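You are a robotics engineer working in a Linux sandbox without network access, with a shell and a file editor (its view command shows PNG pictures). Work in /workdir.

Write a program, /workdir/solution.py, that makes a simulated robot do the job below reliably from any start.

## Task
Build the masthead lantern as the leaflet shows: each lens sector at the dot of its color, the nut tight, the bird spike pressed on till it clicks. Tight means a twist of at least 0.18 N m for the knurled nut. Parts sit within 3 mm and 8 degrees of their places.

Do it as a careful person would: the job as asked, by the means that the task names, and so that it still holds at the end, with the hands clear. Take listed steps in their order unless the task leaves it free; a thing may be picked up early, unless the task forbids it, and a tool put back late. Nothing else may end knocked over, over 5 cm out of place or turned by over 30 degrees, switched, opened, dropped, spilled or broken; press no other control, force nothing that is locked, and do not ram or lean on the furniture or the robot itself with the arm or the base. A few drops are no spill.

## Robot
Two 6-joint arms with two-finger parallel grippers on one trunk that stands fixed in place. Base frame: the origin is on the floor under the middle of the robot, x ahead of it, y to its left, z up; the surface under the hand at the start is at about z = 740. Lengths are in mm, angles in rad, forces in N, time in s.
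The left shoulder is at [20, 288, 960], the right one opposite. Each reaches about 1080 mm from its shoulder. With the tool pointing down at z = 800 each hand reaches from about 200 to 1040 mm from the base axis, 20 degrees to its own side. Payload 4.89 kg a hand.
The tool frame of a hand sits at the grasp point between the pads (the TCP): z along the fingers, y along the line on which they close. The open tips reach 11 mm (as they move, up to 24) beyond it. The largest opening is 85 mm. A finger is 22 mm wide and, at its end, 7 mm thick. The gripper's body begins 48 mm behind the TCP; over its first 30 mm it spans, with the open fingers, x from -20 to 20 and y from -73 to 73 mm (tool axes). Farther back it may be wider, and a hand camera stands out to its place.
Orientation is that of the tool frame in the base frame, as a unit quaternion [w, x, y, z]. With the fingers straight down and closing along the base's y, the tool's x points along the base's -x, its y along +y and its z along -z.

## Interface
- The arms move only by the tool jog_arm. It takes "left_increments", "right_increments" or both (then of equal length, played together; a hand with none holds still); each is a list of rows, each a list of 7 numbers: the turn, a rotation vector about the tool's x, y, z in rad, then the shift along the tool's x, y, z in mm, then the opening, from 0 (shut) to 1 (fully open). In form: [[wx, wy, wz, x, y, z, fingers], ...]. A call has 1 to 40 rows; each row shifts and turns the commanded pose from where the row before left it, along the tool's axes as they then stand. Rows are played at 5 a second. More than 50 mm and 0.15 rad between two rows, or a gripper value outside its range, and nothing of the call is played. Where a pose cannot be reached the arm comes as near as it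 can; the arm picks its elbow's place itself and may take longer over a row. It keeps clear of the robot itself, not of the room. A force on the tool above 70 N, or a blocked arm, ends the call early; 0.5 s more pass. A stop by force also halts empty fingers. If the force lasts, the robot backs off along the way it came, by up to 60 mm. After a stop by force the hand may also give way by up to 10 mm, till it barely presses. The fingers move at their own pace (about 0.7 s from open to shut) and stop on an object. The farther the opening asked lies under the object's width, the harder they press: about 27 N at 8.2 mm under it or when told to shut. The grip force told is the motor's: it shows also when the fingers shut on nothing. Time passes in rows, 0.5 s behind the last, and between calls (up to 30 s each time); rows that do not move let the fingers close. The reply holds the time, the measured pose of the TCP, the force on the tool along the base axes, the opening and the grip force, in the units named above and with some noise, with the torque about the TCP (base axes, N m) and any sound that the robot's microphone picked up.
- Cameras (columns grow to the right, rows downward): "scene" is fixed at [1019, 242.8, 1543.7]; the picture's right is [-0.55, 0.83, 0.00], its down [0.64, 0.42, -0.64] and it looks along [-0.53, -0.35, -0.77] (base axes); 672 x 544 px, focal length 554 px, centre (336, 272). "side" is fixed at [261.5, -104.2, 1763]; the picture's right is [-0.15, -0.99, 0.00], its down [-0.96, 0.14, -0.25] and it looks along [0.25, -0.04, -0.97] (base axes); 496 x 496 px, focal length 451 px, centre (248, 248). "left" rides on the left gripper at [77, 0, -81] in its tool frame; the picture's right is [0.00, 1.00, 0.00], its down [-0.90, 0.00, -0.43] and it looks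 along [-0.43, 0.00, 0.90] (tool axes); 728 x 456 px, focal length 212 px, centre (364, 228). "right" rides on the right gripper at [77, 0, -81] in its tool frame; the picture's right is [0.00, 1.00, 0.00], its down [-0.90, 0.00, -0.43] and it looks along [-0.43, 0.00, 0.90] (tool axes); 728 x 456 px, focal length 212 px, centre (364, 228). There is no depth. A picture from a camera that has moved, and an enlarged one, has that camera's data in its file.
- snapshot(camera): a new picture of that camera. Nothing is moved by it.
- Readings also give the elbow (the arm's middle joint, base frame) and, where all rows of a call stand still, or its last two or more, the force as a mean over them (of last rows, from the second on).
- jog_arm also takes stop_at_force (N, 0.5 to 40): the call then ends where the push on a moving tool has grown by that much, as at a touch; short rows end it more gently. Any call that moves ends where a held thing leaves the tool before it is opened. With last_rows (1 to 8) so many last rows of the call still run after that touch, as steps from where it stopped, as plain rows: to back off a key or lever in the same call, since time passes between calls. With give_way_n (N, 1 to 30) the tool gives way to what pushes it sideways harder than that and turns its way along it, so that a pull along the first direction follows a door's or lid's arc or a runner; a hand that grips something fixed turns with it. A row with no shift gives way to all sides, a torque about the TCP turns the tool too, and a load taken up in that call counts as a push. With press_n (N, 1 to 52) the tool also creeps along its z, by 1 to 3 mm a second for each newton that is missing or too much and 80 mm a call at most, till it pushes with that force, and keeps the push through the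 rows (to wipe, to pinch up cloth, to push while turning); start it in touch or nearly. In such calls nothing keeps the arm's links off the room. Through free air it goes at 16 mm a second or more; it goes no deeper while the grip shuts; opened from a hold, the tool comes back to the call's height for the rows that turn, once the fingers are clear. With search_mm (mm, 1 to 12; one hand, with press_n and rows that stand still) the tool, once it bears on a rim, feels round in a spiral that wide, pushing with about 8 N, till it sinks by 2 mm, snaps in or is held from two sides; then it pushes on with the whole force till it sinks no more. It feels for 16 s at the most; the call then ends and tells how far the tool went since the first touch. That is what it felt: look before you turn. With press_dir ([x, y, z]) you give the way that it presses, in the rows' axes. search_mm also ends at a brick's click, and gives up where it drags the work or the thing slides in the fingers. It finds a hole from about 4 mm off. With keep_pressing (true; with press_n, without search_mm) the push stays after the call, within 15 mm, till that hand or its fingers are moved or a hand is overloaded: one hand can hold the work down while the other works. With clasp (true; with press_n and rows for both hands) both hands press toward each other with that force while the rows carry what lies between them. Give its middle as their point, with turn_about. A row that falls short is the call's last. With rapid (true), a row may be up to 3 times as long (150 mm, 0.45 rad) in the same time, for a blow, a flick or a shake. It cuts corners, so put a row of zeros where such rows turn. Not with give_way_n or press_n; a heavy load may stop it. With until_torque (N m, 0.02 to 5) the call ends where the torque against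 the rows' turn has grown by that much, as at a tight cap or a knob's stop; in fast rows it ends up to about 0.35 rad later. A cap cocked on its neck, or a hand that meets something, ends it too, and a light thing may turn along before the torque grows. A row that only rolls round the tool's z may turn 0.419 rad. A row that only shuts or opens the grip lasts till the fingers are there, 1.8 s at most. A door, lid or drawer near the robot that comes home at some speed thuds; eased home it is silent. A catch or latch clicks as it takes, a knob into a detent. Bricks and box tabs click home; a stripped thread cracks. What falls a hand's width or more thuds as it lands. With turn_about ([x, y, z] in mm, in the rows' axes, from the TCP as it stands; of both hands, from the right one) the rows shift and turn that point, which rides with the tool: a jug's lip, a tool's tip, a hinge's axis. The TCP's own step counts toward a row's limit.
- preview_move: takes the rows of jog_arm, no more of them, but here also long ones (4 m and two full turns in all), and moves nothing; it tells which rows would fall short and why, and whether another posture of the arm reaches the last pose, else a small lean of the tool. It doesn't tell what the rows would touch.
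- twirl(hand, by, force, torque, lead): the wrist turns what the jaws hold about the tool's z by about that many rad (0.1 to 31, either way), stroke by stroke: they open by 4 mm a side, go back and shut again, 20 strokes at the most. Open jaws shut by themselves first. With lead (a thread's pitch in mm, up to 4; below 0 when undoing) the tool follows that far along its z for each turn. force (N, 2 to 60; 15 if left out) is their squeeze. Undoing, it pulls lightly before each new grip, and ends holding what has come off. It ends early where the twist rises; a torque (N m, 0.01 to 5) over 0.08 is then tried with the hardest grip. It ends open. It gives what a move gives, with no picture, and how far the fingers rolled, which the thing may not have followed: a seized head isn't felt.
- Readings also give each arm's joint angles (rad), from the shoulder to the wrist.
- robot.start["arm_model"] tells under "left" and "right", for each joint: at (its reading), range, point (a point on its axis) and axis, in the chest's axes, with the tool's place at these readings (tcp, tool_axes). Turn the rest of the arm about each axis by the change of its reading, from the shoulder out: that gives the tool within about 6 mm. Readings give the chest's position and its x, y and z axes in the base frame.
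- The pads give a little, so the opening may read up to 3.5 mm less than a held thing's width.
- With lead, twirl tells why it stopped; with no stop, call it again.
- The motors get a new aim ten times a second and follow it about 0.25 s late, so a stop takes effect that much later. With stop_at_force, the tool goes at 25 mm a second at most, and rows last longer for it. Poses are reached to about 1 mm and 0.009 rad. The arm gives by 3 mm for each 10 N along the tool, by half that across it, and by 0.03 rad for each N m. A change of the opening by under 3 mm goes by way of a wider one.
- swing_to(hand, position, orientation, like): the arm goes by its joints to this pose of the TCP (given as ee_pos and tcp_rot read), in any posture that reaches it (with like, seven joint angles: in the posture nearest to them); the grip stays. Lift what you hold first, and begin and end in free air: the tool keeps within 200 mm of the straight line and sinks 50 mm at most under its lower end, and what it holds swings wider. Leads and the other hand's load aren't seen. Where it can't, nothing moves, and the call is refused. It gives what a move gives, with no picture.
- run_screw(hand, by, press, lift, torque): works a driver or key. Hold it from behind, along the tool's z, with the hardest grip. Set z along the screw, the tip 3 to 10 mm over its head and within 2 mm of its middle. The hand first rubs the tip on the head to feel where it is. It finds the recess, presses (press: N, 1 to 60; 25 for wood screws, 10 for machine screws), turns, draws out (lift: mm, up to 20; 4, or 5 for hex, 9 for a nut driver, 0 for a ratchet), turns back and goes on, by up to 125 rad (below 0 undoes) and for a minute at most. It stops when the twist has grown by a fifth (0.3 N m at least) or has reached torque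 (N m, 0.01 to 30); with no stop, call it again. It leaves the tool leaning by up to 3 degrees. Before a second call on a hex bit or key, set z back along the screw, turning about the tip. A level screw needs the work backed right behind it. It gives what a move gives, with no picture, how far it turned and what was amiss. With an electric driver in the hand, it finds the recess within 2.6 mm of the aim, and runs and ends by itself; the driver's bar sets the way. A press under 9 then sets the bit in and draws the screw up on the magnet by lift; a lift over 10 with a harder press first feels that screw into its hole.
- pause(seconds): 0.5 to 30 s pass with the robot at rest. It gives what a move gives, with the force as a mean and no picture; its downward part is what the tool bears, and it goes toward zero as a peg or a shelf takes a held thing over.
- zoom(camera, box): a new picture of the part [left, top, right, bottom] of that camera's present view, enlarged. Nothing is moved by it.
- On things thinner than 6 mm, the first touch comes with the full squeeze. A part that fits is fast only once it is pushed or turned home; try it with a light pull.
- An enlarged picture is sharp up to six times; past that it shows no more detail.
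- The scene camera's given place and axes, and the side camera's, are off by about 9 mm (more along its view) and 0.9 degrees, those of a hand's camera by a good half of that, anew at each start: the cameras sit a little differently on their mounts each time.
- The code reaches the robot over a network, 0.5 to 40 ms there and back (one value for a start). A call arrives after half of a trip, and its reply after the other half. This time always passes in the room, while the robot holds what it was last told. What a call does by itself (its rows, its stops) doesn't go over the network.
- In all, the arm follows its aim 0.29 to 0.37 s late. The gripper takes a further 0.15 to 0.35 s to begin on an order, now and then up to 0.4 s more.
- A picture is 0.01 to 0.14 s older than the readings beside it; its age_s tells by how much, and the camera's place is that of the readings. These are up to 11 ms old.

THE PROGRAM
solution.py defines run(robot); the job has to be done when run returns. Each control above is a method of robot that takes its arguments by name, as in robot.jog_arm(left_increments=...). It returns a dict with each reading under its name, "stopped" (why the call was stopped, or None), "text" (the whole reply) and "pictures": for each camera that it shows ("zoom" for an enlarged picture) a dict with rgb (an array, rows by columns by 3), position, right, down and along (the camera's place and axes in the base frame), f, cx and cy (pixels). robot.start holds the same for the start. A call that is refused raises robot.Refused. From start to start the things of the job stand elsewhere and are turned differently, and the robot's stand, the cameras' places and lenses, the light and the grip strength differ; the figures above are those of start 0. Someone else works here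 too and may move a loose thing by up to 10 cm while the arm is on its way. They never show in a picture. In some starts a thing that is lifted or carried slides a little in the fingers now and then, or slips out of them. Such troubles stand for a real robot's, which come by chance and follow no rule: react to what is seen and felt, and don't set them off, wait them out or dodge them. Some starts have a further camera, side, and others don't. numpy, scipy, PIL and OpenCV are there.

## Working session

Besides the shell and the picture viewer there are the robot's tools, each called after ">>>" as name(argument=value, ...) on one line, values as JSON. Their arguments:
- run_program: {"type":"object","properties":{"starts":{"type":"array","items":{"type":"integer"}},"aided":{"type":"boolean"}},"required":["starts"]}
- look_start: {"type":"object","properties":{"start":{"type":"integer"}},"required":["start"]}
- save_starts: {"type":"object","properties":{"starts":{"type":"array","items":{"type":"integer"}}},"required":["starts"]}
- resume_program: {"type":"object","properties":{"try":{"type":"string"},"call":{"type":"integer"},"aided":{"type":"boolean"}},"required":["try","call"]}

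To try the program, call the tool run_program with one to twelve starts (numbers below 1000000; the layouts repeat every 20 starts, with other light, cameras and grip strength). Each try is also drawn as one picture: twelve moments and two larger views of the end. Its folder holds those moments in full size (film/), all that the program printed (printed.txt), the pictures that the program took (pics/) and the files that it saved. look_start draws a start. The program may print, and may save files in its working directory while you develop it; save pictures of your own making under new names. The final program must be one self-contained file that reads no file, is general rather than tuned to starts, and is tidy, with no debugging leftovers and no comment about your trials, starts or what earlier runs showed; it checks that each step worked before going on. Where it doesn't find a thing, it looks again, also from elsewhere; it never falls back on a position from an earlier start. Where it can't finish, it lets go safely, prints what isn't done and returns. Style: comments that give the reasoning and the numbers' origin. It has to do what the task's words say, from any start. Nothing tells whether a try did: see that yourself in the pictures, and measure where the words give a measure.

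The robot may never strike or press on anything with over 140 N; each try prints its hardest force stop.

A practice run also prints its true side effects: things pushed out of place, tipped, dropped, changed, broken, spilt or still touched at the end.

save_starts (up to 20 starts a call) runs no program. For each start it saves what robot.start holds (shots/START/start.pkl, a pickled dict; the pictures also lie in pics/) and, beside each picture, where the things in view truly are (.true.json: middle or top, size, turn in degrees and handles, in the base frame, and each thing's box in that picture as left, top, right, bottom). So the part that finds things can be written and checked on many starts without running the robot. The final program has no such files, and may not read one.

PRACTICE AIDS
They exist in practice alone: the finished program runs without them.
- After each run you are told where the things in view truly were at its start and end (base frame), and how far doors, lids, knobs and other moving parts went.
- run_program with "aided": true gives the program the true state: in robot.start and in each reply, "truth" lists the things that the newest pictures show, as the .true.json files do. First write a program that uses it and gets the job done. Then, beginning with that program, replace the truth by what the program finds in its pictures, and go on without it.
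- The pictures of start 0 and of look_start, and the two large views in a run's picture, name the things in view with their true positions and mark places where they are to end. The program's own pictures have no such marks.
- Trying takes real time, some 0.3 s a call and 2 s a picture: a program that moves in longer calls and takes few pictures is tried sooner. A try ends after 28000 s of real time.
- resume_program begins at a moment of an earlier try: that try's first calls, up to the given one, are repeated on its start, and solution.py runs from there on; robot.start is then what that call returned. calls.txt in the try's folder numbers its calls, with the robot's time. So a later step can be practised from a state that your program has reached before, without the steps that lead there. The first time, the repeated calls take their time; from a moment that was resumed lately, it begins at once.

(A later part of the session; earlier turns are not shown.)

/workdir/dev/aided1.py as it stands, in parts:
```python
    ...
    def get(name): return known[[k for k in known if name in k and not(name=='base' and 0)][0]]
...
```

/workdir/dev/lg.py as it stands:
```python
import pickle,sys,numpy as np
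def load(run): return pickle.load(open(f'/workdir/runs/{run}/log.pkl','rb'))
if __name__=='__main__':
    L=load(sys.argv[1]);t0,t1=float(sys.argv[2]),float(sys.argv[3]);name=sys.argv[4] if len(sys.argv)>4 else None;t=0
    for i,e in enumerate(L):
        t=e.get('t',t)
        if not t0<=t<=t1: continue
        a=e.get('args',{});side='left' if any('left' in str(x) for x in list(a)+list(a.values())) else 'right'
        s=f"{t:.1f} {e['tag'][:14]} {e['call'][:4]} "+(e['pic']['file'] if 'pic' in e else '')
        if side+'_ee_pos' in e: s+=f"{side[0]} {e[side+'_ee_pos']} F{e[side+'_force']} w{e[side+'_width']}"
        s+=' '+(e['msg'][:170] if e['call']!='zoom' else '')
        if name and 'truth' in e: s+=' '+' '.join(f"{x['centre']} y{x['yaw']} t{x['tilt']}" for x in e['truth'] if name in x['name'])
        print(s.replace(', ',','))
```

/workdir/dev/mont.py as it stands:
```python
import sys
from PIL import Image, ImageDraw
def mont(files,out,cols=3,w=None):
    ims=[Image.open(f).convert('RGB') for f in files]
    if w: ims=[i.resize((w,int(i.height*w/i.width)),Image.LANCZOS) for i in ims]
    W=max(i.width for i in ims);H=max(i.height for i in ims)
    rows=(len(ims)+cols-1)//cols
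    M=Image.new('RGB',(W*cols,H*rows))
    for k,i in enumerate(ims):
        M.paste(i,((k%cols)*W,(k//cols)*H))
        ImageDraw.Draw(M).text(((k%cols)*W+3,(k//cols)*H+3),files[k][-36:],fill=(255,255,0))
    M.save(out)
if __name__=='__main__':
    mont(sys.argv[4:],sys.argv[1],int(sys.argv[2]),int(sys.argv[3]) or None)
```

>>> run_program(starts=[0,3,4,5,6,7,8,9,10,11,12,13], aided=true)

```text
start 0: the program ran to its end; ended at 641 s after 290 calls; force stops 2, the hardest at 98 N; side effects: lantern red on the floor; picture: runs/018_start0/film.png
truly, at the start (base frame, mm): lantern base middle [440.0, -131.0, 807.0], turned -121.0 degrees; red lens sector middle [575.0, -56.0, 762.0], turned 0.0 degrees; green lens sector middle [428.0, -286.0, 762.0], turned -151.0 degrees; white lens sector middle [579.0, -371.0, 762.0], turned -25.0 degrees; driver module middle [708.0, 95.0, 751.0], turned 16.0 degrees; lamp core middle [453.0, 218.0, 751.0], turned 71.0 degrees; lamp core middle [442.0, -4.0, 751.0], turned -146.0 degrees; middle deck middle [533.0, 281.0, 749.0], turned -105.0 degrees; anchor light lens middle [656.0, -245.0, 756.0], turned 105.0 degrees; lantern hood middle [659.0, -43.0, 747.0], turned 102.0 degrees; knurled nut middle [598.0, -131.0, 746.0], turned -155.0 degrees; bird spike middle [540.0, -258.0, 766.0], turned 109.0 degrees
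truly, at the end (base frame, mm): lantern base middle [501.0, -118.0, 807.0], turned -121.0 degrees; red lens sector middle [254.0, -139.0, 6.0], turned -150.0 degrees; green lens sector middle [490.0, -55.0, 749.0], turned -117.0 degrees; white lens sector middle [517.0, -128.0, 778.0], turned -31.0 degrees; driver module middle [501.0, -118.0, 761.0], turned 13.0 degrees; lamp core middle [501.0, -118.0, 783.0], turned 37.0 degrees; lamp core middle [501.0, -118.0, 825.0], turned -154.0 degrees; middle deck middle [501.0, -118.0, 804.0], turned -113.0 degrees; anchor light lens middle [500.0, -118.0, 825.0], turned 100.0 degrees; lantern hood middle [501.0, -118.0, 844.0], turned 100.0 degrees; knurled nut middle [642.0, -150.0, 745.0], turned -80.0 degrees; bird spike middle [540.0, -258.0, 766.0], turned 109.0 degrees; leaflet middle [909.0, -27.0, 873.0], turned -89.0 degrees
UNSEATED red [232.0, -125.0, 25.0] y-19.0 t55 z[-1.0, 51.0] base [504.0, -117.0, 807.0] y-122.0 t0 z[740.0, 874.0]
UNSEATED green [502.0, -98.0, 783.0] y111.0 t7 z[759.0, 806.0] base [503.0, -117.0, 807.0] y-121.0 t0 z[740.0, 874.0]
UNSEATED deck [501.0, -118.0, 812.0] y-105.0 t2 z[801.0, 823.0] base [501.0, -118.0, 807.0] y-122.0 t0 z[740.0, 874.0]
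UNSEATED core2 [501.0, -118.0, 897.0] y-146.0 t0 z[886.0, 908.0] base [501.0, -118.0, 807.0] y-122.0 t0 z[740.0, 874.0]
UNSEATED anchor [501.0, -118.0, 833.0] y104.0 t0 z[816.0, 849.0] base [501.0, -118.0, 807.0] y-122.0 t0 z[740.0, 874.0]
UNSEATED hood [500.0, -118.0, 851.0] y103.0 t1 z[843.0, 859.0] base [501.0, -118.0, 807.0] y-122.0 t0 z[740.0, 874.0]
carry stop nut 362.5 [ 529.5 -122.8  914.4] right joints allow a turn about the tool's z of: [3.491, -2.443] | stopped in row 8 (right hand): the held thing left the tool; the commanded pose is 
LOST 362.5 [ 529.5 -122.8  914.4] 0.0 nut [642.0, -150.0, 745.0] y-80.0 t180 z[740.0, 751.0]
FALLEN nut [642.0, -150.0, 745.0] y-80.0 t180 z[740.0, 751.0]
dest at 98 N | fingers rolled: 18.326 | strokes: 7 [740.0, 751.0] -121.0
dest at 98 N | fingers rolled: 12.566 | strokes: 7 [740.0, 751.0] -121.0
dest at 98 N | fingers rolled: 15.708 | strokes: 6 [740.0, 751.0] -121.0
dest at 98 N | fingers rolled: 15.708 | strokes: 6 [740.0, 751.0] -121.0
Traceback (most recent call last):
  File "solution.py", line 12, in run
    try: job(R)
         ~~~^^^
  File "solution.py", line 171, in job
    part('spike',125)
    ~~~~^^^^^^^^^^^^^
  File "solution.py", line 84, in part
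    A.travel(c+UP*185,tool_axes(0),TZ+185);look(A,c+UP*15,2,'find '+name)
    ~~~~~~~~^^^^^^^^^^^^^^^^^^^^^^^^^^^^^^
  File "/workdir/dev/motion.py", line 127, in travel
    return self.play(rows + self.rest(1))
           ~~~~~~~~~^^^^^^^^^^^^^^^^^^^^^
  File "/workdir/dev/motion.py", line 110, in play
    reply = self.read(self.robot.jog_arm(**{self.side + "_increments": rows[first:first + 40]}, **options))
                      ~~~~~~~~~~~~~~~~~~^^^^^^^^^^^^^^^^^^^^^^^^^^^^^^^^^^^^^^^^^^^^^^^^^^^^^^^^^^^^^^^^^^
  File "/workdir/dev/proxy.py", line 8, in f
    r=getattr(s.r,name)(**k)
Refused: row 1 steps farther than a row can; nothing moved

start 3: the program ran to its end; ended at 623 s after 319 calls; force stops 0; side effects: none; picture: runs/018_start3/film.png
truly, at the start (base frame, mm): lantern base middle [571.0, 155.0, 807.0], turned 177.0 degrees; red lens sector middle [570.0, 253.0, 762.0], turned -36.0 degrees; green lens sector middle [457.0, -98.0, 762.0], turned -164.0 degrees; white lens sector middle [470.0, -167.0, 762.0], turned -127.0 degrees; driver module middle [728.0, 54.0, 751.0], turned -116.0 degrees; lamp core middle [411.0, 250.0, 751.0], turned 25.0 degrees; lamp core middle [623.0, -179.0, 751.0], turned 179.0 degrees; middle deck middle [456.0, 371.0, 749.0], turned 4.0 degrees; anchor light lens middle [565.0, -27.0, 756.0], turned 171.0 degrees; lantern hood middle [437.0, 170.0, 747.0], turned 97.0 degrees; knurled nut middle [530.0, 60.0, 746.0], turned 21.0 degrees; bird spike middle [752.0, -119.0, 766.0], turned -117.0 degrees; leaflet middle [880.0, -26.0, 873.0], turned -89.0 degrees
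truly, at the end (base frame, mm): lantern base middle [570.0, 155.0, 807.0], turned 177.0 degrees; red lens sector middle [553.0, 167.0, 778.0], turned 144.0 degrees; green lens sector middle [587.0, 165.0, 778.0], turned 32.0 degrees; white lens sector middle [558.0, 32.0, 748.0], turned -140.0 degrees; driver module middle [570.0, 155.0, 761.0], turned -105.0 degrees; lamp core middle [570.0, 155.0, 783.0], turned 23.0 degrees; lamp core middle [570.0, 155.0, 825.0], turned 164.0 degrees; middle deck middle [570.0, 155.0, 804.0], turned 5.0 degrees; anchor light lens middle [570.0, 155.0, 825.0], turned 170.0 degrees; lantern hood middle [570.0, 155.0, 844.0], turned 97.0 degrees; knurled nut middle [570.0, 155.0, 856.0], turned -59.0 degrees; bird spike middle [570.0, 155.0, 891.0], turned -117.0 degrees
tight red [-3, -5]
tight green [5, 3]
carry stop white 239.2 [535.5  39.2 945.6] left joints allow a turn about the tool's z of: [4.887, -1.047] | heard: thud | stopped in row 12 (left hand): the held thing left the tool; the comma
LOST 239.2 [535.5  39.2 945.6] 10.4 white [558.0, 32.0, 748.0] y-140.0 t90 z[737.0, 759.0]
FALLEN white [558.0, 32.0, 748.0] y-140.0 t90 z[737.0, 759.0]
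UNSEATED core2 [569.0, 154.0, 897.0] y179.0 t0 z[886.0, 908.0] base [570.0, 155.0, 807.0] y177.0 t0 z[740.0, 874.0]
tight nut 5.073707136302625
fingers rolled: 18.326 | strokes: 7 [854.0, 865.0] 177.0
fingers rolled: 15.708 | strokes: 6 [851.0, 862.0] 177.0
he twist at the wrist rose to the torque asked for [850.0, 861.0] 177.0
end 622.8

start 4: the program ran to its end; ended at 634 s after 347 calls; force stops 0; side effects: none; picture: runs/018_start4/film.png
truly, at the start (base frame, mm): lantern base middle [348.0, 14.0, 807.0], turned -26.0 degrees; red lens sector middle [300.0, 271.0, 762.0], turned -122.0 degrees; green lens sector middle [447.0, 42.0, 762.0], turned 67.0 degrees; white lens sector middle [391.0, -312.0, 762.0], turned 39.0 degrees; driver module middle [332.0, 191.0, 751.0], turned 51.0 degrees; lamp core middle [508.0, 21.0, 751.0], turned -54.0 degrees; lamp core middle [290.0, -186.0, 751.0], turned 132.0 degrees; middle deck middle [434.0, 294.0, 749.0], turned 12.0 degrees; anchor light lens middle [384.0, -204.0, 756.0], turned -138.0 degrees; lantern hood middle [528.0, 122.0, 747.0], turned -40.0 degrees; knurled nut middle [550.0, -119.0, 746.0], turned -15.0 degrees; bird spike middle [414.0, -88.0, 766.0], turned 4.0 degrees; leaflet middle [703.0, -71.0, 873.0], turned -87.0 degrees
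truly, at the end (base frame, mm): lantern base middle [348.0, 12.0, 807.0], turned -25.0 degrees; red lens sector middle [300.0, 271.0, 762.0], turned -122.0 degrees; green lens sector middle [328.0, 10.0, 778.0], turned -173.0 degrees; white lens sector middle [355.0, 28.0, 778.0], turned 65.0 degrees; driver module middle [347.0, 12.0, 761.0], turned 53.0 degrees; lamp core middle [347.0, 12.0, 783.0], turned -73.0 degrees; lamp core middle [347.0, 12.0, 825.0], turned 131.0 degrees; middle deck middle [348.0, 12.0, 804.0], turned 15.0 degrees; anchor light lens middle [348.0, 12.0, 825.0], turned -139.0 degrees; lantern hood middle [347.0, 12.0, 844.0], turned -42.0 degrees; knurled nut middle [348.0, 12.0, 856.0], turned -112.0 degrees; bird spike middle [348.0, 12.0, 891.0], turned 3.0 degrees
bump red [ 0.1 -0.4  0.1]
MISSED red [300.0, 271.0, 762.0] y-122.0 t0 z[740.0, 784.0]
MISSED red [300.0, 271.0, 762.0] y-122.0 t0 z[740.0, 784.0]
bump red [0.8 1.1 0.2]
MISSED red [300.0, 271.0, 762.0] y-122.0 t0 z[740.0, 784.0]
bump red [-0.1 -0.4 -0.3]
MISSED red [300.0, 271.0, 762.0] y-122.0 t0 z[740.0, 784.0]
UNSEATED core2 [346.0, 12.0, 893.0] y132.0 t0 z[882.0, 905.0] base [348.0, 12.0, 807.0] y-25.0 t0 z[740.0, 874.0]
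fingers rolled: 18.326 | strokes: 7 [854.0, 865.0] -25.0
fingers rolled: 15.708 | strokes: 6 [851.0, 862.0] -25.0
1 | strokes: 3 | stopped: the grip shut on nothing [850.0, 861.0] -25.0
end 634.5

start 5: the program ran to its end; ended at 422 s after 276 calls; force stops 0; side effects: lantern base is still touched; picture: runs/018_start5/film.png
truly, at the start (base frame, mm): lantern base middle [508.0, -64.0, 807.0], turned -12.0 degrees; red lens sector middle [468.0, 103.0, 762.0], turned 67.0 degrees; green lens sector middle [536.0, -150.0, 762.0], turned 67.0 degrees; white lens sector middle [403.0, -370.0, 762.0], turned 144.0 degrees; driver module middle [641.0, -90.0, 751.0], turned 70.0 degrees; lamp core middle [649.0, 146.0, 751.0], turned -61.0 degrees; lamp core middle [635.0, 63.0, 751.0], turned -31.0 degrees; middle deck middle [568.0, 148.0, 749.0], turned 72.0 degrees; anchor light lens middle [677.0, -196.0, 756.0], turned 55.0 degrees; lantern hood middle [388.0, 65.0, 747.0], turned 93.0 degrees; knurled nut middle [693.0, -30.0, 746.0], turned 54.0 degrees; bird spike middle [667.0, -302.0, 766.0], turned 109.0 degrees; leaflet middle [867.0, 79.0, 873.0], turned -102.0 degrees
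truly, at the end (base frame, mm): lantern base middle [508.0, -63.0, 807.0], turned -13.0 degrees; red lens sector middle [523.0, -77.0, 778.0], turned -45.0 degrees; green lens sector middle [490.0, -70.0, 778.0], turned -159.0 degrees; white lens sector middle [512.0, -46.0, 778.0], turned 78.0 degrees; driver module middle [509.0, -63.0, 761.0], turned 61.0 degrees; lamp core middle [509.0, -63.0, 783.0], turned -78.0 degrees; lamp core middle [508.0, -63.0, 825.0], turned -24.0 degrees; middle deck middle [508.0, -63.0, 804.0], turned 75.0 degrees; anchor light lens middle [508.0, -63.0, 825.0], turned 55.0 degrees; lantern hood middle [509.0, -63.0, 844.0], turned 93.0 degrees; knurled nut middle [508.0, -63.0, 860.0], turned -97.0 degrees; bird spike middle [667.0, -302.0, 766.0], turned 109.0 degrees; leaflet middle [867.0, 79.0, 873.0], turned -102.0 degrees
tight green [3, -99]
UNSEATED core2 [508.0, -62.0, 899.0] y-31.0 t0 z[888.0, 910.0] base [508.0, -63.0, 807.0] y-13.0 t0 z[740.0, 874.0]
Traceback (most recent call last):
  File "solution.py", line 12, in run
    try: job(R)
         ~~~^^^
  File "solution.py", line 167, in job
    T.read(R.twirl(hand=T.side,by=22,lead=1.0,torque=0.26));T.resync();m=R.log[-1]['msg']
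           ~~~~~~~^^^^^^^^^^^^^^^^^^^^^^^^^^^^^^^^^^^^^^^^
  File "/workdir/dev/proxy.py", line 8, in f
    r=getattr(s.r,name)(**k)
Refused: the controller broke the call off; the robot may have moved

start 6: the program ran to its end; ended at 465 s after 279 calls; force stops 0; side effects: lantern base is still touched; lantern nut is still touched; picture: runs/018_start6/film.png
truly, at the start (base frame, mm): lantern base middle [285.0, 187.0, 807.0], turned -145.0 degrees; red lens sector middle [480.0, 213.0, 762.0], turned 24.0 degrees; green lens sector middle [447.0, -95.0, 762.0], turned -114.0 degrees; white lens sector middle [397.0, -158.0, 762.0], turned 32.0 degrees; driver module middle [414.0, 14.0, 751.0], turned 12.0 degrees; lamp core middle [499.0, 295.0, 751.0], turned -1.0 degrees; lamp core middle [309.0, 89.0, 751.0], turned 28.0 degrees; middle deck middle [343.0, 365.0, 749.0], turned 114.0 degrees; anchor light lens middle [354.0, -50.0, 756.0], turned -100.0 degrees; lantern hood middle [575.0, 185.0, 747.0], turned 155.0 degrees; knurled nut middle [530.0, 58.0, 746.0], turned -138.0 degrees; bird spike middle [484.0, -139.0, 766.0], turned 58.0 degrees; leaflet middle [798.0, 205.0, 873.0], turned -93.0 degrees
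truly, at the end (base frame, mm): lantern base middle [285.0, 187.0, 807.0], turned -145.0 degrees; red lens sector middle [266.0, 186.0, 778.0], turned -179.0 degrees; green lens sector middle [292.0, 205.0, 778.0], turned 68.0 degrees; white lens sector middle [296.0, 173.0, 778.0], turned -54.0 degrees; driver module middle [285.0, 187.0, 761.0], turned 18.0 degrees; lamp core middle [286.0, 187.0, 783.0], turned -19.0 degrees; lamp core middle [285.0, 187.0, 805.0], turned 43.0 degrees; middle deck middle [329.0, 335.0, 749.0], turned 111.0 degrees; anchor light lens middle [285.0, 187.0, 816.0], turned -101.0 degrees; lantern hood middle [285.0, 187.0, 835.0], turned 156.0 degrees; knurled nut middle [285.0, 187.0, 860.0], turned 48.0 degrees; bird spike middle [484.0, -139.0, 766.0], turned 58.0 degrees
UNSEATED core1 [285.0, 188.0, 896.0] y-2.0 t0 z[885.0, 907.0] base [285.0, 187.0, 807.0] y-145.0 t0 z[740.0, 874.0]
tight green [-92, 6]
carry stop deck 240.5 [329.1 318.9 909. ] right hand out of reach, approached as far as the arm can: row 6 (row 6: the arm would meet the other arm; short by 27.0 mm and 0.0 rad) | right joint
UNSEATED deck [329.0, 335.0, 749.0] y111.0 t0 z[740.0, 759.0] base [285.0, 187.0, 807.0] y-145.0 t0 z[740.0, 874.0]
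UNSEATED core2 [283.0, 187.0, 896.0] y29.0 t0 z[885.0, 907.0] base [285.0, 187.0, 807.0] y-145.0 t0 z[740.0, 874.0]
UNSEATED anchor [285.0, 187.0, 816.0] y-101.0 t0 z[800.0, 833.0] base [285.0, 187.0, 807.0] y-145.0 t0 z[740.0, 874.0]
SLID hood 330.7 [-0.8  -0.79 -1.  ] 1 57.5 57.5
UNSEATED hood [285.0, 187.0, 835.0] y156.0 t0 z[828.0, 842.0] base [285.0, 187.0, 807.0] y-145.0 t0 z[740.0, 874.0]
Traceback (most recent call last):
  File "solution.py", line 12, in run
    try: job(R)
         ~~~^^^
  File "solution.py", line 167, in job
    T.read(R.twirl(hand=T.side,by=22,lead=1.0,torque=0.26));T.resync();m=R.log[-1]['msg']
           ~~~~~~~^^^^^^^^^^^^^^^^^^^^^^^^^^^^^^^^^^^^^^^^
  File "/workdir/dev/proxy.py", line 8, in f
    r=getattr(s.r,name)(**k)
Refused: the controller broke the call off; the robot may have moved

start 7: the program ran to its end; ended at 600 s after 316 calls; force stops 0; side effects: none; picture: runs/018_start7/film.png
truly, at the start (base frame, mm): lantern base middle [484.0, -179.0, 807.0], turned 33.0 degrees; red lens sector middle [405.0, 5.0, 762.0], turned 81.0 degrees; green lens sector middle [357.0, -140.0, 762.0], turned 16.0 degrees; white lens sector middle [464.0, -335.0, 762.0], turned 177.0 degrees; driver module middle [412.0, -77.0, 751.0], turned -65.0 degrees; lamp core middle [339.0, -83.0, 751.0], turned 153.0 degrees; lamp core middle [339.0, -189.0, 751.0], turned -88.0 degrees; middle deck middle [501.0, 14.0, 749.0], turned 146.0 degrees; anchor light lens middle [521.0, -348.0, 756.0], turned -97.0 degrees; lantern hood middle [425.0, 124.0, 747.0], turned 95.0 degrees; knurled nut middle [600.0, -285.0, 746.0], turned 125.0 degrees; bird spike middle [594.0, -349.0, 766.0], turned 26.0 degrees; leaflet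 middle [831.0, -178.0, 873.0], turned -95.0 degrees
truly, at the end (base frame, mm): lantern base middle [483.0, -178.0, 807.0], turned 32.0 degrees; red lens sector middle [510.0, -178.0, 778.0], turned -2.0 degrees; green lens sector middle [475.0, -196.0, 778.0], turned -114.0 degrees; white lens sector middle [474.0, -163.0, 778.0], turned 122.0 degrees; driver module middle [483.0, -179.0, 761.0], turned -56.0 degrees; lamp core middle [483.0, -178.0, 783.0], turned 157.0 degrees; lamp core middle [483.0, -179.0, 825.0], turned -89.0 degrees; middle deck middle [483.0, -178.0, 804.0], turned 145.0 degrees; anchor light lens middle [482.0, -178.0, 825.0], turned -99.0 degrees; lantern hood middle [483.0, -178.0, 844.0], turned 95.0 degrees; knurled nut middle [483.0, -178.0, 857.0], turned -88.0 degrees; bird spike middle [483.0, -178.0, 891.0], turned 26.0 degrees
carry stop red 143.8 [ 499.9 -169.2  944.8] right joints allow a turn about the tool's z of: [5.76, -0.349]
UNSEATED red [510.0, -179.0, 778.0] y-2.0 t20 z[755.0, 802.0] base [483.0, -179.0, 807.0] y33.0 t0 z[740.0, 874.0]
UNSEATED core2 [483.0, -180.0, 894.0] y-88.0 t0 z[883.0, 905.0] base [483.0, -179.0, 807.0] y33.0 t0 z[740.0, 874.0]
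fingers rolled: 18.326 | strokes: 7 [854.0, 865.0] 32.0
fingers rolled: 15.708 | strokes: 6 [851.0, 862.0] 33.0
2 | strokes: 2 | stopped: the grip shut on nothing [851.0, 862.0] 32.0
end 599.6

start 8: the program ran to its end; ended at 488 s after 303 calls; force stops 0; side effects: lantern base is still touched; picture: runs/018_start8/film.png
truly, at the start (base frame, mm): lantern base middle [508.0, 44.0, 807.0], turned -27.0 degrees; red lens sector middle [371.0, 137.0, 762.0], turned 88.0 degrees; green lens sector middle [291.0, -77.0, 762.0], turned 139.0 degrees; white lens sector middle [292.0, -136.0, 762.0], turned -78.0 degrees; driver module middle [474.0, 152.0, 751.0], turned -130.0 degrees; lamp core middle [247.0, 214.0, 751.0], turned 174.0 degrees; lamp core middle [260.0, 7.0, 751.0], turned 7.0 degrees; middle deck middle [235.0, 120.0, 749.0], turned 9.0 degrees; anchor light lens middle [446.0, -148.0, 756.0], turned 47.0 degrees; lantern hood middle [495.0, 395.0, 747.0], turned 139.0 degrees; knurled nut middle [602.0, -137.0, 746.0], turned 143.0 degrees; bird spike middle [379.0, -126.0, 766.0], turned 172.0 degrees; leaflet middle [744.0, 131.0, 873.0], turned -86.0 degrees
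truly, at the end (base frame, mm): lantern base middle [508.0, 44.0, 807.0], turned -27.0 degrees; red lens sector middle [517.0, 26.0, 778.0], turned -61.0 degrees; green lens sector middle [488.0, 41.0, 778.0], turned -174.0 degrees; white lens sector middle [516.0, 60.0, 778.0], turned 63.0 degrees; driver module middle [508.0, 44.0, 761.0], turned -128.0 degrees; lamp core middle [247.0, 214.0, 751.0], turned 174.0 degrees; lamp core middle [508.0, 44.0, 825.0], turned 8.0 degrees; middle deck middle [508.0, 44.0, 804.0], turned 11.0 degrees; anchor light lens middle [508.0, 44.0, 825.0], turned 47.0 degrees; lantern hood middle [508.0, 44.0, 844.0], turned 138.0 degrees; knurled nut middle [508.0, 44.0, 860.0], turned -10.0 degrees; bird spike middle [379.0, -126.0, 766.0], turned 172.0 degrees; leaflet middle [744.0, 131.0, 873.0], turned -86.0 degrees
MISSED core1 [247.0, 214.0, 751.0] y174.0 t0 z[740.0, 762.0]
bump core1 [-0.2  1.  -0.6]
MISSED core1 [247.0, 214.0, 751.0] y174.0 t0 z[740.0, 762.0]
bump core1 [-0.2  0.5  0.3]
MISSED core1 [247.0, 214.0, 751.0] y174.0 t0 z[740.0, 762.0]
bump core1 [0.2 0.6 0.3]
MISSED core1 [247.0, 214.0, 751.0] y174.0 t0 z[740.0, 762.0]
tight green [2, 0]
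Traceback (most recent call last):
  File "solution.py", line 12, in run
    try: job(R)
         ~~~^^^
  File "solution.py", line 167, in job
    T.read(R.twirl(hand=T.side,by=22,lead=1.0,torque=0.26));T.resync();m=R.log[-1]['msg']
           ~~~~~~~^^^^^^^^^^^^^^^^^^^^^^^^^^^^^^^^^^^^^^^^
  File "/workdir/dev/proxy.py", line 8, in f
    r=getattr(s.r,name)(**k)
Refused: the controller broke the call off; the robot may have moved

start 9: the program ran to its end; ended at 554 s after 303 calls; force stops 0; side effects: lantern base is still touched; lantern nut is still touched; picture: runs/018_start9/film.png
truly, at the start (base frame, mm): lantern base middle [538.0, -13.0, 807.0], turned -105.0 degrees; red lens sector middle [405.0, 169.0, 762.0], turned 107.0 degrees; green lens sector middle [371.0, -224.0, 762.0], turned 85.0 degrees; white lens sector middle [449.0, -248.0, 762.0], turned -139.0 degrees; driver module middle [659.0, -2.0, 751.0], turned -69.0 degrees; lamp core middle [459.0, 88.0, 751.0], turned 125.0 degrees; lamp core middle [387.0, 60.0, 751.0], turned -5.0 degrees; middle deck middle [582.0, 255.0, 749.0], turned -121.0 degrees; anchor light lens middle [458.0, -159.0, 756.0], turned -155.0 degrees; lantern hood middle [562.0, 102.0, 747.0], turned -10.0 degrees; knurled nut middle [537.0, -123.0, 746.0], turned -49.0 degrees; bird spike middle [650.0, -90.0, 766.0], turned -78.0 degrees; leaflet middle [848.0, -41.0, 873.0], turned -92.0 degrees
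truly, at the end (base frame, mm): lantern base middle [541.0, -11.0, 807.0], turned -105.0 degrees; red lens sector middle [521.0, -30.0, 778.0], turned -140.0 degrees; green lens sector middle [535.0, 8.0, 778.0], turned 108.0 degrees; white lens sector middle [558.0, -15.0, 778.0], turned -15.0 degrees; driver module middle [541.0, -11.0, 761.0], turned -76.0 degrees; lamp core middle [541.0, -11.0, 783.0], turned 132.0 degrees; lamp core middle [541.0, -11.0, 825.0], turned -5.0 degrees; middle deck middle [541.0, -11.0, 804.0], turned -138.0 degrees; anchor light lens middle [541.0, -10.0, 825.0], turned -155.0 degrees; lantern hood middle [541.0, -11.0, 844.0], turned -11.0 degrees; knurled nut middle [541.0, -11.0, 857.0], turned -17.0 degrees; bird spike middle [650.0, -90.0, 766.0], turned -78.0 degrees; leaflet middle [848.0, -41.0, 873.0], turned -92.0 degrees
UNSEATED red [519.0, -32.0, 779.0] y-139.0 t21 z[754.0, 803.0] base [538.0, -12.0, 807.0] y-105.0 t0 z[740.0, 874.0]
carry stop deck 261.9 [564.9 154.1 909.9] left joints allow a turn about the tool's z of: [3.316, -2.793] | stopped in row 9 (left hand): the held thing left the tool; the commanded pose is no
LOST 261.9 [564.9 154.1 909.9] 0.0 deck [580.0, 254.0, 749.0] y-133.0 t0 z[740.0, 759.0]
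UNSEATED core2 [539.0, -9.0, 896.0] y-5.0 t0 z[885.0, 907.0] base [541.0, -11.0, 807.0] y-105.0 t0 z[740.0, 874.0]
fingers rolled: 18.326 | strokes: 7 [854.0, 865.0] -105.0
Traceback (most recent call last):
  File "solution.py", line 12, in run
    try: job(R)
         ~~~^^^
  File "solution.py", line 167, in job
    T.read(R.twirl(hand=T.side,by=22,lead=1.0,torque=0.26));T.resync();m=R.log[-1]['msg']
           ~~~~~~~^^^^^^^^^^^^^^^^^^^^^^^^^^^^^^^^^^^^^^^^
  File "/workdir/dev/proxy.py", line 8, in f
    r=getattr(s.r,name)(**k)
Refused: the controller broke the call off; the robot may have moved

start 10: the program ran to its end; ended at 449 s after 275 calls; force stops 0; side effects: lantern base is still touched; picture: runs/018_start10/film.png
truly, at the start (base frame, mm): lantern base middle [625.0, 303.0, 807.0], turned 76.0 degrees; red lens sector middle [357.0, 77.0, 762.0], turned -20.0 degrees; green lens sector middle [387.0, -109.0, 762.0], turned 126.0 degrees; white lens sector middle [511.0, -311.0, 762.0], turned -85.0 degrees; driver module middle [543.0, 55.0, 751.0], turned 85.0 degrees; lamp core middle [655.0, 189.0, 751.0], turned 148.0 degrees; lamp core middle [351.0, -263.0, 751.0], turned -152.0 degrees; middle deck middle [430.0, 160.0, 749.0], turned -12.0 degrees; anchor light lens middle [647.0, -143.0, 756.0], turned -33.0 degrees; lantern hood middle [536.0, -45.0, 747.0], turned 84.0 degrees; knurled nut middle [430.0, 5.0, 746.0], turned 95.0 degrees; bird spike middle [573.0, -277.0, 766.0], turned 6.0 degrees; leaflet middle [824.0, -42.0, 873.0], turned -88.0 degrees
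truly, at the end (base frame, mm): lantern base middle [625.0, 303.0, 807.0], turned 77.0 degrees; red lens sector middle [640.0, 316.0, 778.0], turned 44.0 degrees; green lens sector middle [632.0, 284.0, 778.0], turned -71.0 degrees; white lens sector middle [608.0, 307.0, 778.0], turned 167.0 degrees; driver module middle [625.0, 303.0, 761.0], turned 81.0 degrees; lamp core middle [625.0, 302.0, 783.0], turned 161.0 degrees; lamp core middle [625.0, 303.0, 825.0], turned -157.0 degrees; middle deck middle [625.0, 303.0, 804.0], turned -16.0 degrees; anchor light lens middle [625.0, 303.0, 825.0], turned -33.0 degrees; lantern hood middle [625.0, 303.0, 844.0], turned 84.0 degrees; knurled nut middle [625.0, 303.0, 860.0], turned -53.0 degrees; bird spike middle [573.0, -277.0, 766.0], turned 6.0 degrees; leaflet middle [824.0, -42.0, 873.0], turned -88.0 degrees
tight white [-85, -87]
carry stop white 207.1 [ 511.1 -307.4  839.7] left hand out of reach, approached as far as the arm can: row 2 (row 2: joint 3 at its end (1 is at the shoulder); short by 33.0 mm and 0.0 rad) | lef
UNSEATED core2 [624.0, 302.0, 897.0] y-157.0 t0 z[886.0, 908.0] base [625.0, 303.0, 807.0] y76.0 t0 z[740.0, 874.0]
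Traceback (most recent call last):
  File "solution.py", line 12, in run
    try: job(R)
         ~~~^^^
  File "solution.py", line 167, in job
    T.read(R.twirl(hand=T.side,by=22,lead=1.0,torque=0.26));T.resync();m=R.log[-1]['msg']
           ~~~~~~~^^^^^^^^^^^^^^^^^^^^^^^^^^^^^^^^^^^^^^^^
  File "/workdir/dev/proxy.py", line 8, in f
    r=getattr(s.r,name)(**k)
Refused: the controller broke the call off; the robot may have moved

start 11: the program ran to its end; ended at 465 s after 282 calls; force stops 0; side effects: lantern base is still touched; picture: runs/018_start11/film.png
truly, at the start (base frame, mm): lantern base middle [526.0, -40.0, 807.0], turned 167.0 degrees; red lens sector middle [506.0, 196.0, 762.0], turned 22.0 degrees; green lens sector middle [465.0, -185.0, 762.0], turned -20.0 degrees; white lens sector middle [383.0, -354.0, 762.0], turned -2.0 degrees; driver module middle [680.0, 10.0, 751.0], turned 73.0 degrees; lamp core middle [410.0, -75.0, 751.0], turned 151.0 degrees; lamp core middle [358.0, -208.0, 751.0], turned 90.0 degrees; middle deck middle [454.0, 274.0, 749.0], turned -34.0 degrees; anchor light lens middle [542.0, -213.0, 756.0], turned 15.0 degrees; lantern hood middle [654.0, 212.0, 747.0], turned -43.0 degrees; knurled nut middle [679.0, -65.0, 746.0], turned 131.0 degrees; bird spike middle [769.0, -190.0, 766.0], turned -99.0 degrees; leaflet middle [842.0, 76.0, 873.0], turned -82.0 degrees
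truly, at the end (base frame, mm): lantern base middle [528.0, -38.0, 807.0], turned 169.0 degrees; red lens sector middle [514.0, -24.0, 778.0], turned 135.0 degrees; green lens sector middle [546.0, -30.0, 778.0], turned 23.0 degrees; white lens sector middle [524.0, -56.0, 778.0], turned -102.0 degrees; driver module middle [528.0, -38.0, 761.0], turned 81.0 degrees; lamp core middle [528.0, -38.0, 783.0], turned 156.0 degrees; lamp core middle [528.0, -38.0, 825.0], turned 90.0 degrees; middle deck middle [528.0, -38.0, 804.0], turned -38.0 degrees; anchor light lens middle [528.0, -38.0, 825.0], turned 15.0 degrees; lantern hood middle [528.0, -38.0, 844.0], turned -44.0 degrees; knurled nut middle [528.0, -38.0, 860.0], turned -18.0 degrees; bird spike middle [769.0, -190.0, 766.0], turned -99.0 degrees; leaflet middle [842.0, 76.0, 873.0], turned -82.0 degrees
UNSEATED core2 [526.0, -37.0, 897.0] y90.0 t0 z[886.0, 908.0] base [528.0, -38.0, 807.0] y169.0 t0 z[740.0, 874.0]
Traceback (most recent call last):
  File "solution.py", line 12, in run
    try: job(R)
         ~~~^^^
  File "solution.py", line 167, in job
    T.read(R.twirl(hand=T.side,by=22,lead=1.0,torque=0.26));T.resync();m=R.log[-1]['msg']
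           ~~~~~~~^^^^^^^^^^^^^^^^^^^^^^^^^^^^^^^^^^^^^^^^
  File "/workdir/dev/proxy.py", line 8, in f
    r=getattr(s.r,name)(**k)
Refused: the controller broke the call off; the robot may have moved

start 12: the program ran to its end; ended at 759 s after 355 calls; force stops 0; side effects: none; picture: runs/018_start12/film.png
truly, at the start (base frame, mm): lantern base middle [303.0, -25.0, 807.0], turned -84.0 degrees; red lens sector middle [389.0, 46.0, 762.0], turned -160.0 degrees; green lens sector middle [377.0, -77.0, 762.0], turned -5.0 degrees; white lens sector middle [334.0, -226.0, 762.0], turned -171.0 degrees; driver module middle [487.0, -250.0, 751.0], turned 25.0 degrees; lamp core middle [236.0, 123.0, 751.0], turned -145.0 degrees; lamp core middle [483.0, 24.0, 751.0], turned -97.0 degrees; middle deck middle [431.0, 219.0, 749.0], turned -142.0 degrees; anchor light lens middle [297.0, -340.0, 756.0], turned -136.0 degrees; lantern hood middle [613.0, 136.0, 747.0], turned -3.0 degrees; knurled nut middle [391.0, -152.0, 746.0], turned 160.0 degrees; bird spike middle [560.0, -191.0, 766.0], turned -1.0 degrees; leaflet middle [701.0, -127.0, 873.0], turned -87.0 degrees
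truly, at the end (base frame, mm): lantern base middle [295.0, -24.0, 807.0], turned -108.0 degrees; red lens sector middle [279.0, -36.0, 778.0], turned -142.0 degrees; green lens sector middle [289.0, -5.0, 778.0], turned 106.0 degrees; white lens sector middle [312.0, -29.0, 778.0], turned -17.0 degrees; driver module middle [295.0, -24.0, 761.0], turned -1.0 degrees; lamp core middle [295.0, -24.0, 783.0], turned -173.0 degrees; lamp core middle [295.0, -24.0, 825.0], turned -122.0 degrees; middle deck middle [295.0, -24.0, 804.0], turned -158.0 degrees; anchor light lens middle [297.0, -340.0, 756.0], turned -136.0 degrees; lantern hood middle [295.0, -24.0, 843.0], turned -25.0 degrees; knurled nut middle [295.0, -24.0, 858.0], turned -135.0 degrees; bird spike middle [295.0, -24.0, 892.0], turned -11.0 degrees
carry stop red 143.1 [309.5 -29.3 945.4] right joints allow a turn about the tool's z of: [1.222, -4.712]
tight white [-80, -82]
UNSEATED core2 [301.0, -23.0, 895.0] y-97.0 t0 z[884.0, 906.0] base [301.0, -23.0, 807.0] y-84.0 t0 z[740.0, 874.0]
bump anchor [ 0.2 -0.7  0.1]
MISSED anchor [297.0, -340.0, 756.0] y-136.0 t0 z[740.0, 773.0]
bump anchor [ 0.9  0.  -0.3]
MISSED anchor [297.0, -340.0, 756.0] y-136.0 t0 z[740.0, 773.0]
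bump anchor [ 0.3  0.5 -0.2]
MISSED anchor [297.0, -340.0, 756.0] y-136.0 t0 z[740.0, 773.0]
bump anchor [-0.8  0.   0.8]
MISSED anchor [297.0, -340.0, 756.0] y-136.0 t0 z[740.0, 773.0]
tight hood -4.75649395270905
hold 25 0 False False left hand out of reach, approached as far as the arm can: row 1 (row 1: the arm would meet the robot
fingers rolled: 18.326 | strokes: 7 [854.0, 865.0] -88.0
fingers rolled: 15.708 | strokes: 6 [852.0, 863.0] -117.0
fingers rolled: 15.708 | strokes: 6 [852.0, 863.0] 26.0
fingers rolled: 13.666 | strokes: 7 [852.0, 863.0] -108.0
park failed None
end 759.0

start 13: the program ran to its end; ended at 435 s after 275 calls; force stops 0; side effects: lantern base is still touched; lantern nut is still touched; picture: runs/018_start13/film.png
truly, at the start (base frame, mm): lantern base middle [645.0, -71.0, 807.0], turned 4.0 degrees; red lens sector middle [492.0, 52.0, 762.0], turned -143.0 degrees; green lens sector middle [402.0, -224.0, 762.0], turned -33.0 degrees; white lens sector middle [433.0, -399.0, 762.0], turned 9.0 degrees; driver module middle [555.0, 112.0, 751.0], turned 173.0 degrees; lamp core middle [601.0, 61.0, 751.0], turned -96.0 degrees; lamp core middle [581.0, -165.0, 751.0], turned 52.0 degrees; middle deck middle [632.0, 175.0, 749.0], turned -123.0 degrees; anchor light lens middle [548.0, -318.0, 756.0], turned 140.0 degrees; lantern hood middle [490.0, -39.0, 747.0], turned 63.0 degrees; knurled nut middle [678.0, -189.0, 746.0], turned -104.0 degrees; bird spike middle [660.0, -360.0, 766.0], turned 115.0 degrees; leaflet middle [899.0, -1.0, 873.0], turned -80.0 degrees
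truly, at the end (base frame, mm): lantern base middle [646.0, -71.0, 807.0], turned 4.0 degrees; red lens sector middle [663.0, -80.0, 778.0], turned -28.0 degrees; green lens sector middle [631.0, -84.0, 778.0], turned -142.0 degrees; white lens sector middle [645.0, -54.0, 778.0], turned 94.0 degrees; driver module middle [646.0, -71.0, 761.0], turned 169.0 degrees; lamp core middle [646.0, -71.0, 783.0], turned -98.0 degrees; lamp core middle [646.0, -71.0, 825.0], turned 53.0 degrees; middle deck middle [646.0, -71.0, 804.0], turned -123.0 degrees; anchor light lens middle [646.0, -71.0, 825.0], turned 140.0 degrees; lantern hood middle [646.0, -71.0, 844.0], turned 63.0 degrees; knurled nut middle [646.0, -71.0, 860.0], turned 102.0 degrees; bird spike middle [660.0, -360.0, 766.0], turned 115.0 degrees; leaflet middle [899.0, -1.0, 873.0], turned -80.0 degrees
MOVED2 249.9 [581.0, -165.0, 751.0] 52.0 core2 [524.0, -170.0, 751.0] y52.0 t0 z[740.0, 762.0]
UNSEATED core2 [650.0, -70.0, 896.0] y53.0 t0 z[885.0, 907.0] base [646.0, -71.0, 807.0] y4.0 t0 z[740.0, 874.0]
Traceback (most recent call last):
  File "solution.py", line 12, in run
    try: job(R)
         ~~~^^^
  File "solution.py", line 167, in job
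    T.read(R.twirl(hand=T.side,by=22,lead=1.0,torque=0.26));T.resync();m=R.log[-1]['msg']
           ~~~~~~~^^^^^^^^^^^^^^^^^^^^^^^^^^^^^^^^^^^^^^^^
  File "/workdir/dev/proxy.py", line 8, in f
    r=getattr(s.r,name)(**k)
Refused: the controller broke the call off; the robot may have moved
```

```bash
cd /workdir; sed -i "s/e\['msg'\]\[:170\]/short(e['msg'])/; s/^def load/import re\ndef short(m): return re.sub(r\"(left|right) joints allow[^|]*\\\\|?|stopped in row|the force on the tool |; the commanded pose.*\",'',m)[:110]\ndef load/" dev/lg.py; python - <<'E'
import sys; sys.path.insert(0,'dev')
from lg import *
for s in (0,3,4,5,6,7,8,9,10,11,12,13):
    L=load(f'018_start{s}');o=[]
    for i,e in enumerate(L):
        if e['call']=='note' and e['msg'].startswith('err'): o.append(e['tag'][6:9]+' %.1f %.1f'%tuple(map(float,e['msg'].split()[1:]))+' z%.1f'%float(L[i+1]['msg'].split()[1]))
    print(s,' | '.join(o),[ (e['t'],e['tag']) for e in L if 'held thing left' in e.get('msg','') and 'twirl' not in e['tag']])
E
python dev/lg.py 018_start9 131 152 red | cut -c1-200;python dev/lg.py 018_start0 136 150 red | cut -c1-200
```

```text
0 red 2.8 -2.5 z59.5 | ree -0.4 -0.3 z22.4 | hit 0.7 -0.1 z20.9 [(362.5, 'carry nut')]
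3 ed -0.1 0.5 z21.1 | ree -0.0 -0.1 z20.9 [(239.2, 'carry white')]
4 ree 0.2 -0.2 z21.1 | hit 1.1 1.4 z20.8 []
5 ed 0.1 0.2 z21.1 | ree -0.5 -0.2 z20.9 | hit 0.5 0.8 z21.0 []
6 ed -0.0 0.4 z20.9 | ree 0.6 0.1 z21.0 | hit 0.0 -0.5 z21.4 []
7 ed 0.3 0.1 z21.1 | ree 1.2 0.9 z20.5 | hit 0.6 1.2 z20.9 []
8 ed -0.8 0.5 z21.1 | ree 0.2 0.1 z21.2 | hit 0.8 0.2 z20.9 []
9 ed 0.6 -0.1 z20.8 | ree -0.1 -0.7 z20.9 | hit 0.1 0.1 z21.0 [(261.9, 'carry deck')]
10 ed 0.0 -1.0 z21.2 | ree 0.7 0.7 z21.2 | hit 0.6 0.4 z21.2 []
11 ed 0.1 -1.1 z21.3 | ree -0.5 -0.1 z21.7 | hit -0.2 2.1 z20.6 []
12 ed -0.5 0.2 z21.1 | ree 0.7 -0.8 z20.7 | hit -0.2 -0.4 z20.8 []
13 ed 0.6 -0.2 z21.1 | ree 0.1 0.2 z21.0 | hit 0.5 -0.7 z20.9 []
135.5 carry red jog_ r [522.4,-25.7,943.1] F[-0.3,0.6,-0.4] w41.1  [523.0,-25.0,909.0] y-138.0 t0
135.5 held red zoom i034.png  [523.0,-25.0,909.0] y-138.0 t0
135.5 base red zoom i035.png  [523.0,-25.0,909.0] y-138.0 t0
137.0 place red jog_ r [519.8,-26.4,864.6] F[1.0,-0.2,0.4] w41.1  [520.0,-26.0,830.0] y-138.0 t0
139.5 place red jog_ r [520.7,-27.0,825.2] F[-1.0,0.1,-0.2] w41.1  [521.0,-26.0,791.0] y-138.0 t0
140.6 place red jog_ r [523.0,-25.4,822.7] F[-0.3,0.1,-0.3] w41.1  [524.0,-25.0,789.0] y-138.0 t0
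142.1 place red jog_ r [521.8,-26.2,822.9] F[0.5,-0.1,-0.5] w41.1  [523.0,-26.0,789.0] y-138.0 t0
142.1 over red zoom i036.png  [523.0,-26.0,789.0] y-138.0 t0
143.3 over red jog_ r [521.7,-26.2,820.3] F[-0.6,-0.2,0.9] w41.1   2 (right hand): changed by as much as was asked [522.0,-26.0,786.0] y-138.0 t0
143.3 over red note  err 0.5641721772611932 -0.07121151992950565
143.3 over red note  bottom 20.827543946429387
145.0 over red jog_ r [521.8,-26.1,820.4] F[0.7,0.5,0.0] w48.8  [519.0,-32.0,779.0] y-139.0 t21
146.1 over red jog_ r [516.9,-30.8,844.9] F[0.8,-0.6,0.1] w48.8  [519.0,-32.0,779.0] y-139.0 t21
147.4 over red jog_ r [517.6,-31.7,914.0] F[-0.3,-0.3,0.5] w48.8  [519.0,-32.0,779.0] y-139.0 t21
149.3 over red jog_ r [517.5,-31.6,914.0] F[0.5,0.9,0.1] w84.9  [519.0,-32.0,779.0] y-139.0 t21
149.3 seated red zoom i037.png  [519.0,-32.0,779.0] y-139.0 t21
151.9 seated red jog_ r [370.5,-225.7,923.4] F[-0.5,-0.2,-0.1] w84.9  [519.0,-32.0,779.0] y-139.0 t21
151.9 find green zoom i038.png  [519.0,-32.0,779.0] y-139.0 t21
136.0 place red jog_ r [475.4,-127.1,914.1] F[-0.3,-0.4,0.0] w85.2  [232.0,-125.0,25.0] y-19.0 t55
136.0 seated red zoom i036.png  [232.0,-125.0,25.0] y-19.0 t55
138.1 seated red jog_ r [426.7,-289.2,925.3] F[0.0,-0.6,-0.5] w85.2  [232.0,-125.0,25.0] y-19.0 t55
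138.1 find green zoom i037.png  [232.0,-125.0,25.0] y-19.0 t55
140.4 find green jog_ r [428.2,-288.4,859.5] F[-0.7,0.5,0.1] w59.3  [232.0,-125.0,25.0] y-20.0 t56
140.4 near green zoom i038.png  [232.0,-125.0,25.0] y-20.0 t56
141.7 near green jog_ r [427.3,-289.0,808.6] F[-1.2,-0.5,0.7] w59.3  [232.0,-125.0,25.0] y-20.0 t56
143.1 near green jog_ r [426.5,-288.0,809.9] F[0.0,0.6,-0.5] w59.3  [232.0,-125.0,25.0] y-20.0 t56
144.5 near green jog_ r [426.9,-287.6,809.5] F[-0.1,0.2,1.3] w59.3  [232.0,-125.0,25.0] y-20.0 t57
145.9 near green jog_ r [427.3,-286.2,809.4] F[0.7,-0.3,-0.1] w59.3  [232.0,-125.0,25.0] y-21.0 t57
147.1 near green jog_ r [427.1,-285.9,799.7] F[-0.3,0.2,-0.6] w59.3  [232.0,-125.0,25.0] y-21.0 t57
149.2 near green jog_ r [427.2,-286.1,799.9] F[0.8,-0.6,2.9] w41.3  [232.0,-126.0,25.0] y-21.0 t57
149.2 gripped green zoom i039.png  [232.0,-126.0,25.0] y-21.0 t57
```

```bash
cd /workdir; python dev/lg.py 018_start0 120 135 red | cut -c1-170; python - <<'E'
import sys; sys.path.insert(0,'dev')
from lg import *
for s,n,t in ((0,'nut',362.5),(3,'white',239.2),(9,'deck',261.9)):
    L=load(f'018_start{s}');i=[k for k,e in enumerate(L) if e.get('t')==t][0]
    for e in L[i-2:i+1]:
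        if 'left_width' in e: print(s,e['t'],[(e[x+'_ee_pos'],e[x+'_width'],e[x+'_finger_force']) for x in('left','right') if abs(e[x+'_ee_pos'][1])<500],[x['centre'] for x in e['truth'] if n in x['name']],e['args'])
E
python dev/mont.py v/a.png 3 600 runs/018_start0/i03[456].png runs/018_start9/i03[467].png
```

```text
120.4 near red jog_ r [575.8,-55.9,799.3] F[-0.7,-0.4,-0.5] w58.8  [575.0,-56.0,762.0] y0.0 t0
122.0 near red jog_ r [575.8,-55.9,799.5] F[0.0,-0.1,-0.2] w41.3  [575.0,-56.0,762.0] y0.0 t0
122.0 gripped red zoom i033.png  [575.0,-56.0,762.0] y0.0 t0
127.9 carry red jog_ r [484.4,-124.9,945.3] F[0.4,0.6,0.0] w41.3  [485.0,-124.0,908.0] y-156.0 t1
127.9 held red zoom i034.png  [485.0,-124.0,908.0] y-156.0 t1
127.9 base red zoom i035.png  [485.0,-124.0,908.0] y-156.0 t1
129.3 place red jog_ r [481.4,-124.5,867.7] F[-0.7,-0.5,0.1] w40.2  [482.0,-123.0,829.0] y-167.0 t1
130.6 place red jog_ r [481.2,-124.5,859.0] F[0.1,0.2,0.0] w40.2   1 (right hand): changed by as much as was asked [482.0,-123.0,821.0] y-167.0 t0
130.6 place red note  err 2.815038729091645 -2.526174512759081
130.6 place red note  bottom 59.52754394642943
132.0 place red jog_ r [481.2,-124.5,859.0] F[-0.4,-0.3,0.0] w48.0  heard: thud,thud [260.0,-117.0,48.0] y-108.0 t96
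133.0 place red jog_ r [475.7,-126.9,883.1] F[0.4,0.6,0.3] w48.3  [232.0,-125.0,25.0] y-19.0 t55
134.0 place red jog_ r [475.4,-127.1,914.1] F[0.1,-0.3,0.2] w48.3  [232.0,-125.0,25.0] y-19.0 t55
0 360.3 [([598.4, -131.5, 766.4], 25.7, 26.6)] [[598.0, -131.0, 746.0]] {'right_increments': 3}
0 362.5 [([529.5, -122.8, 914.4], 0.0, 21.1)] [[642.0, -150.0, 745.0]] {'right_increments': 8}
3 236.4 [([470.0, -165.8, 799.6], 46.9, 43.2)] [[470.0, -167.0, 762.0]] {'left_increments': 3}
3 239.2 [([535.5, 39.2, 945.6], 10.4, 1.6)] [[557.0, 32.0, 749.0]] {'left_increments': 13}
9 259.5 [([582.1, 254.5, 763.6], 57.8, 30.6)] [[582.0, 255.0, 750.0]] {'left_increments': 3}
9 261.9 [([564.9, 154.1, 909.9], 0.0, 25.2)] [[580.0, 254.0, 749.0]] {'left_increments': 12}
```

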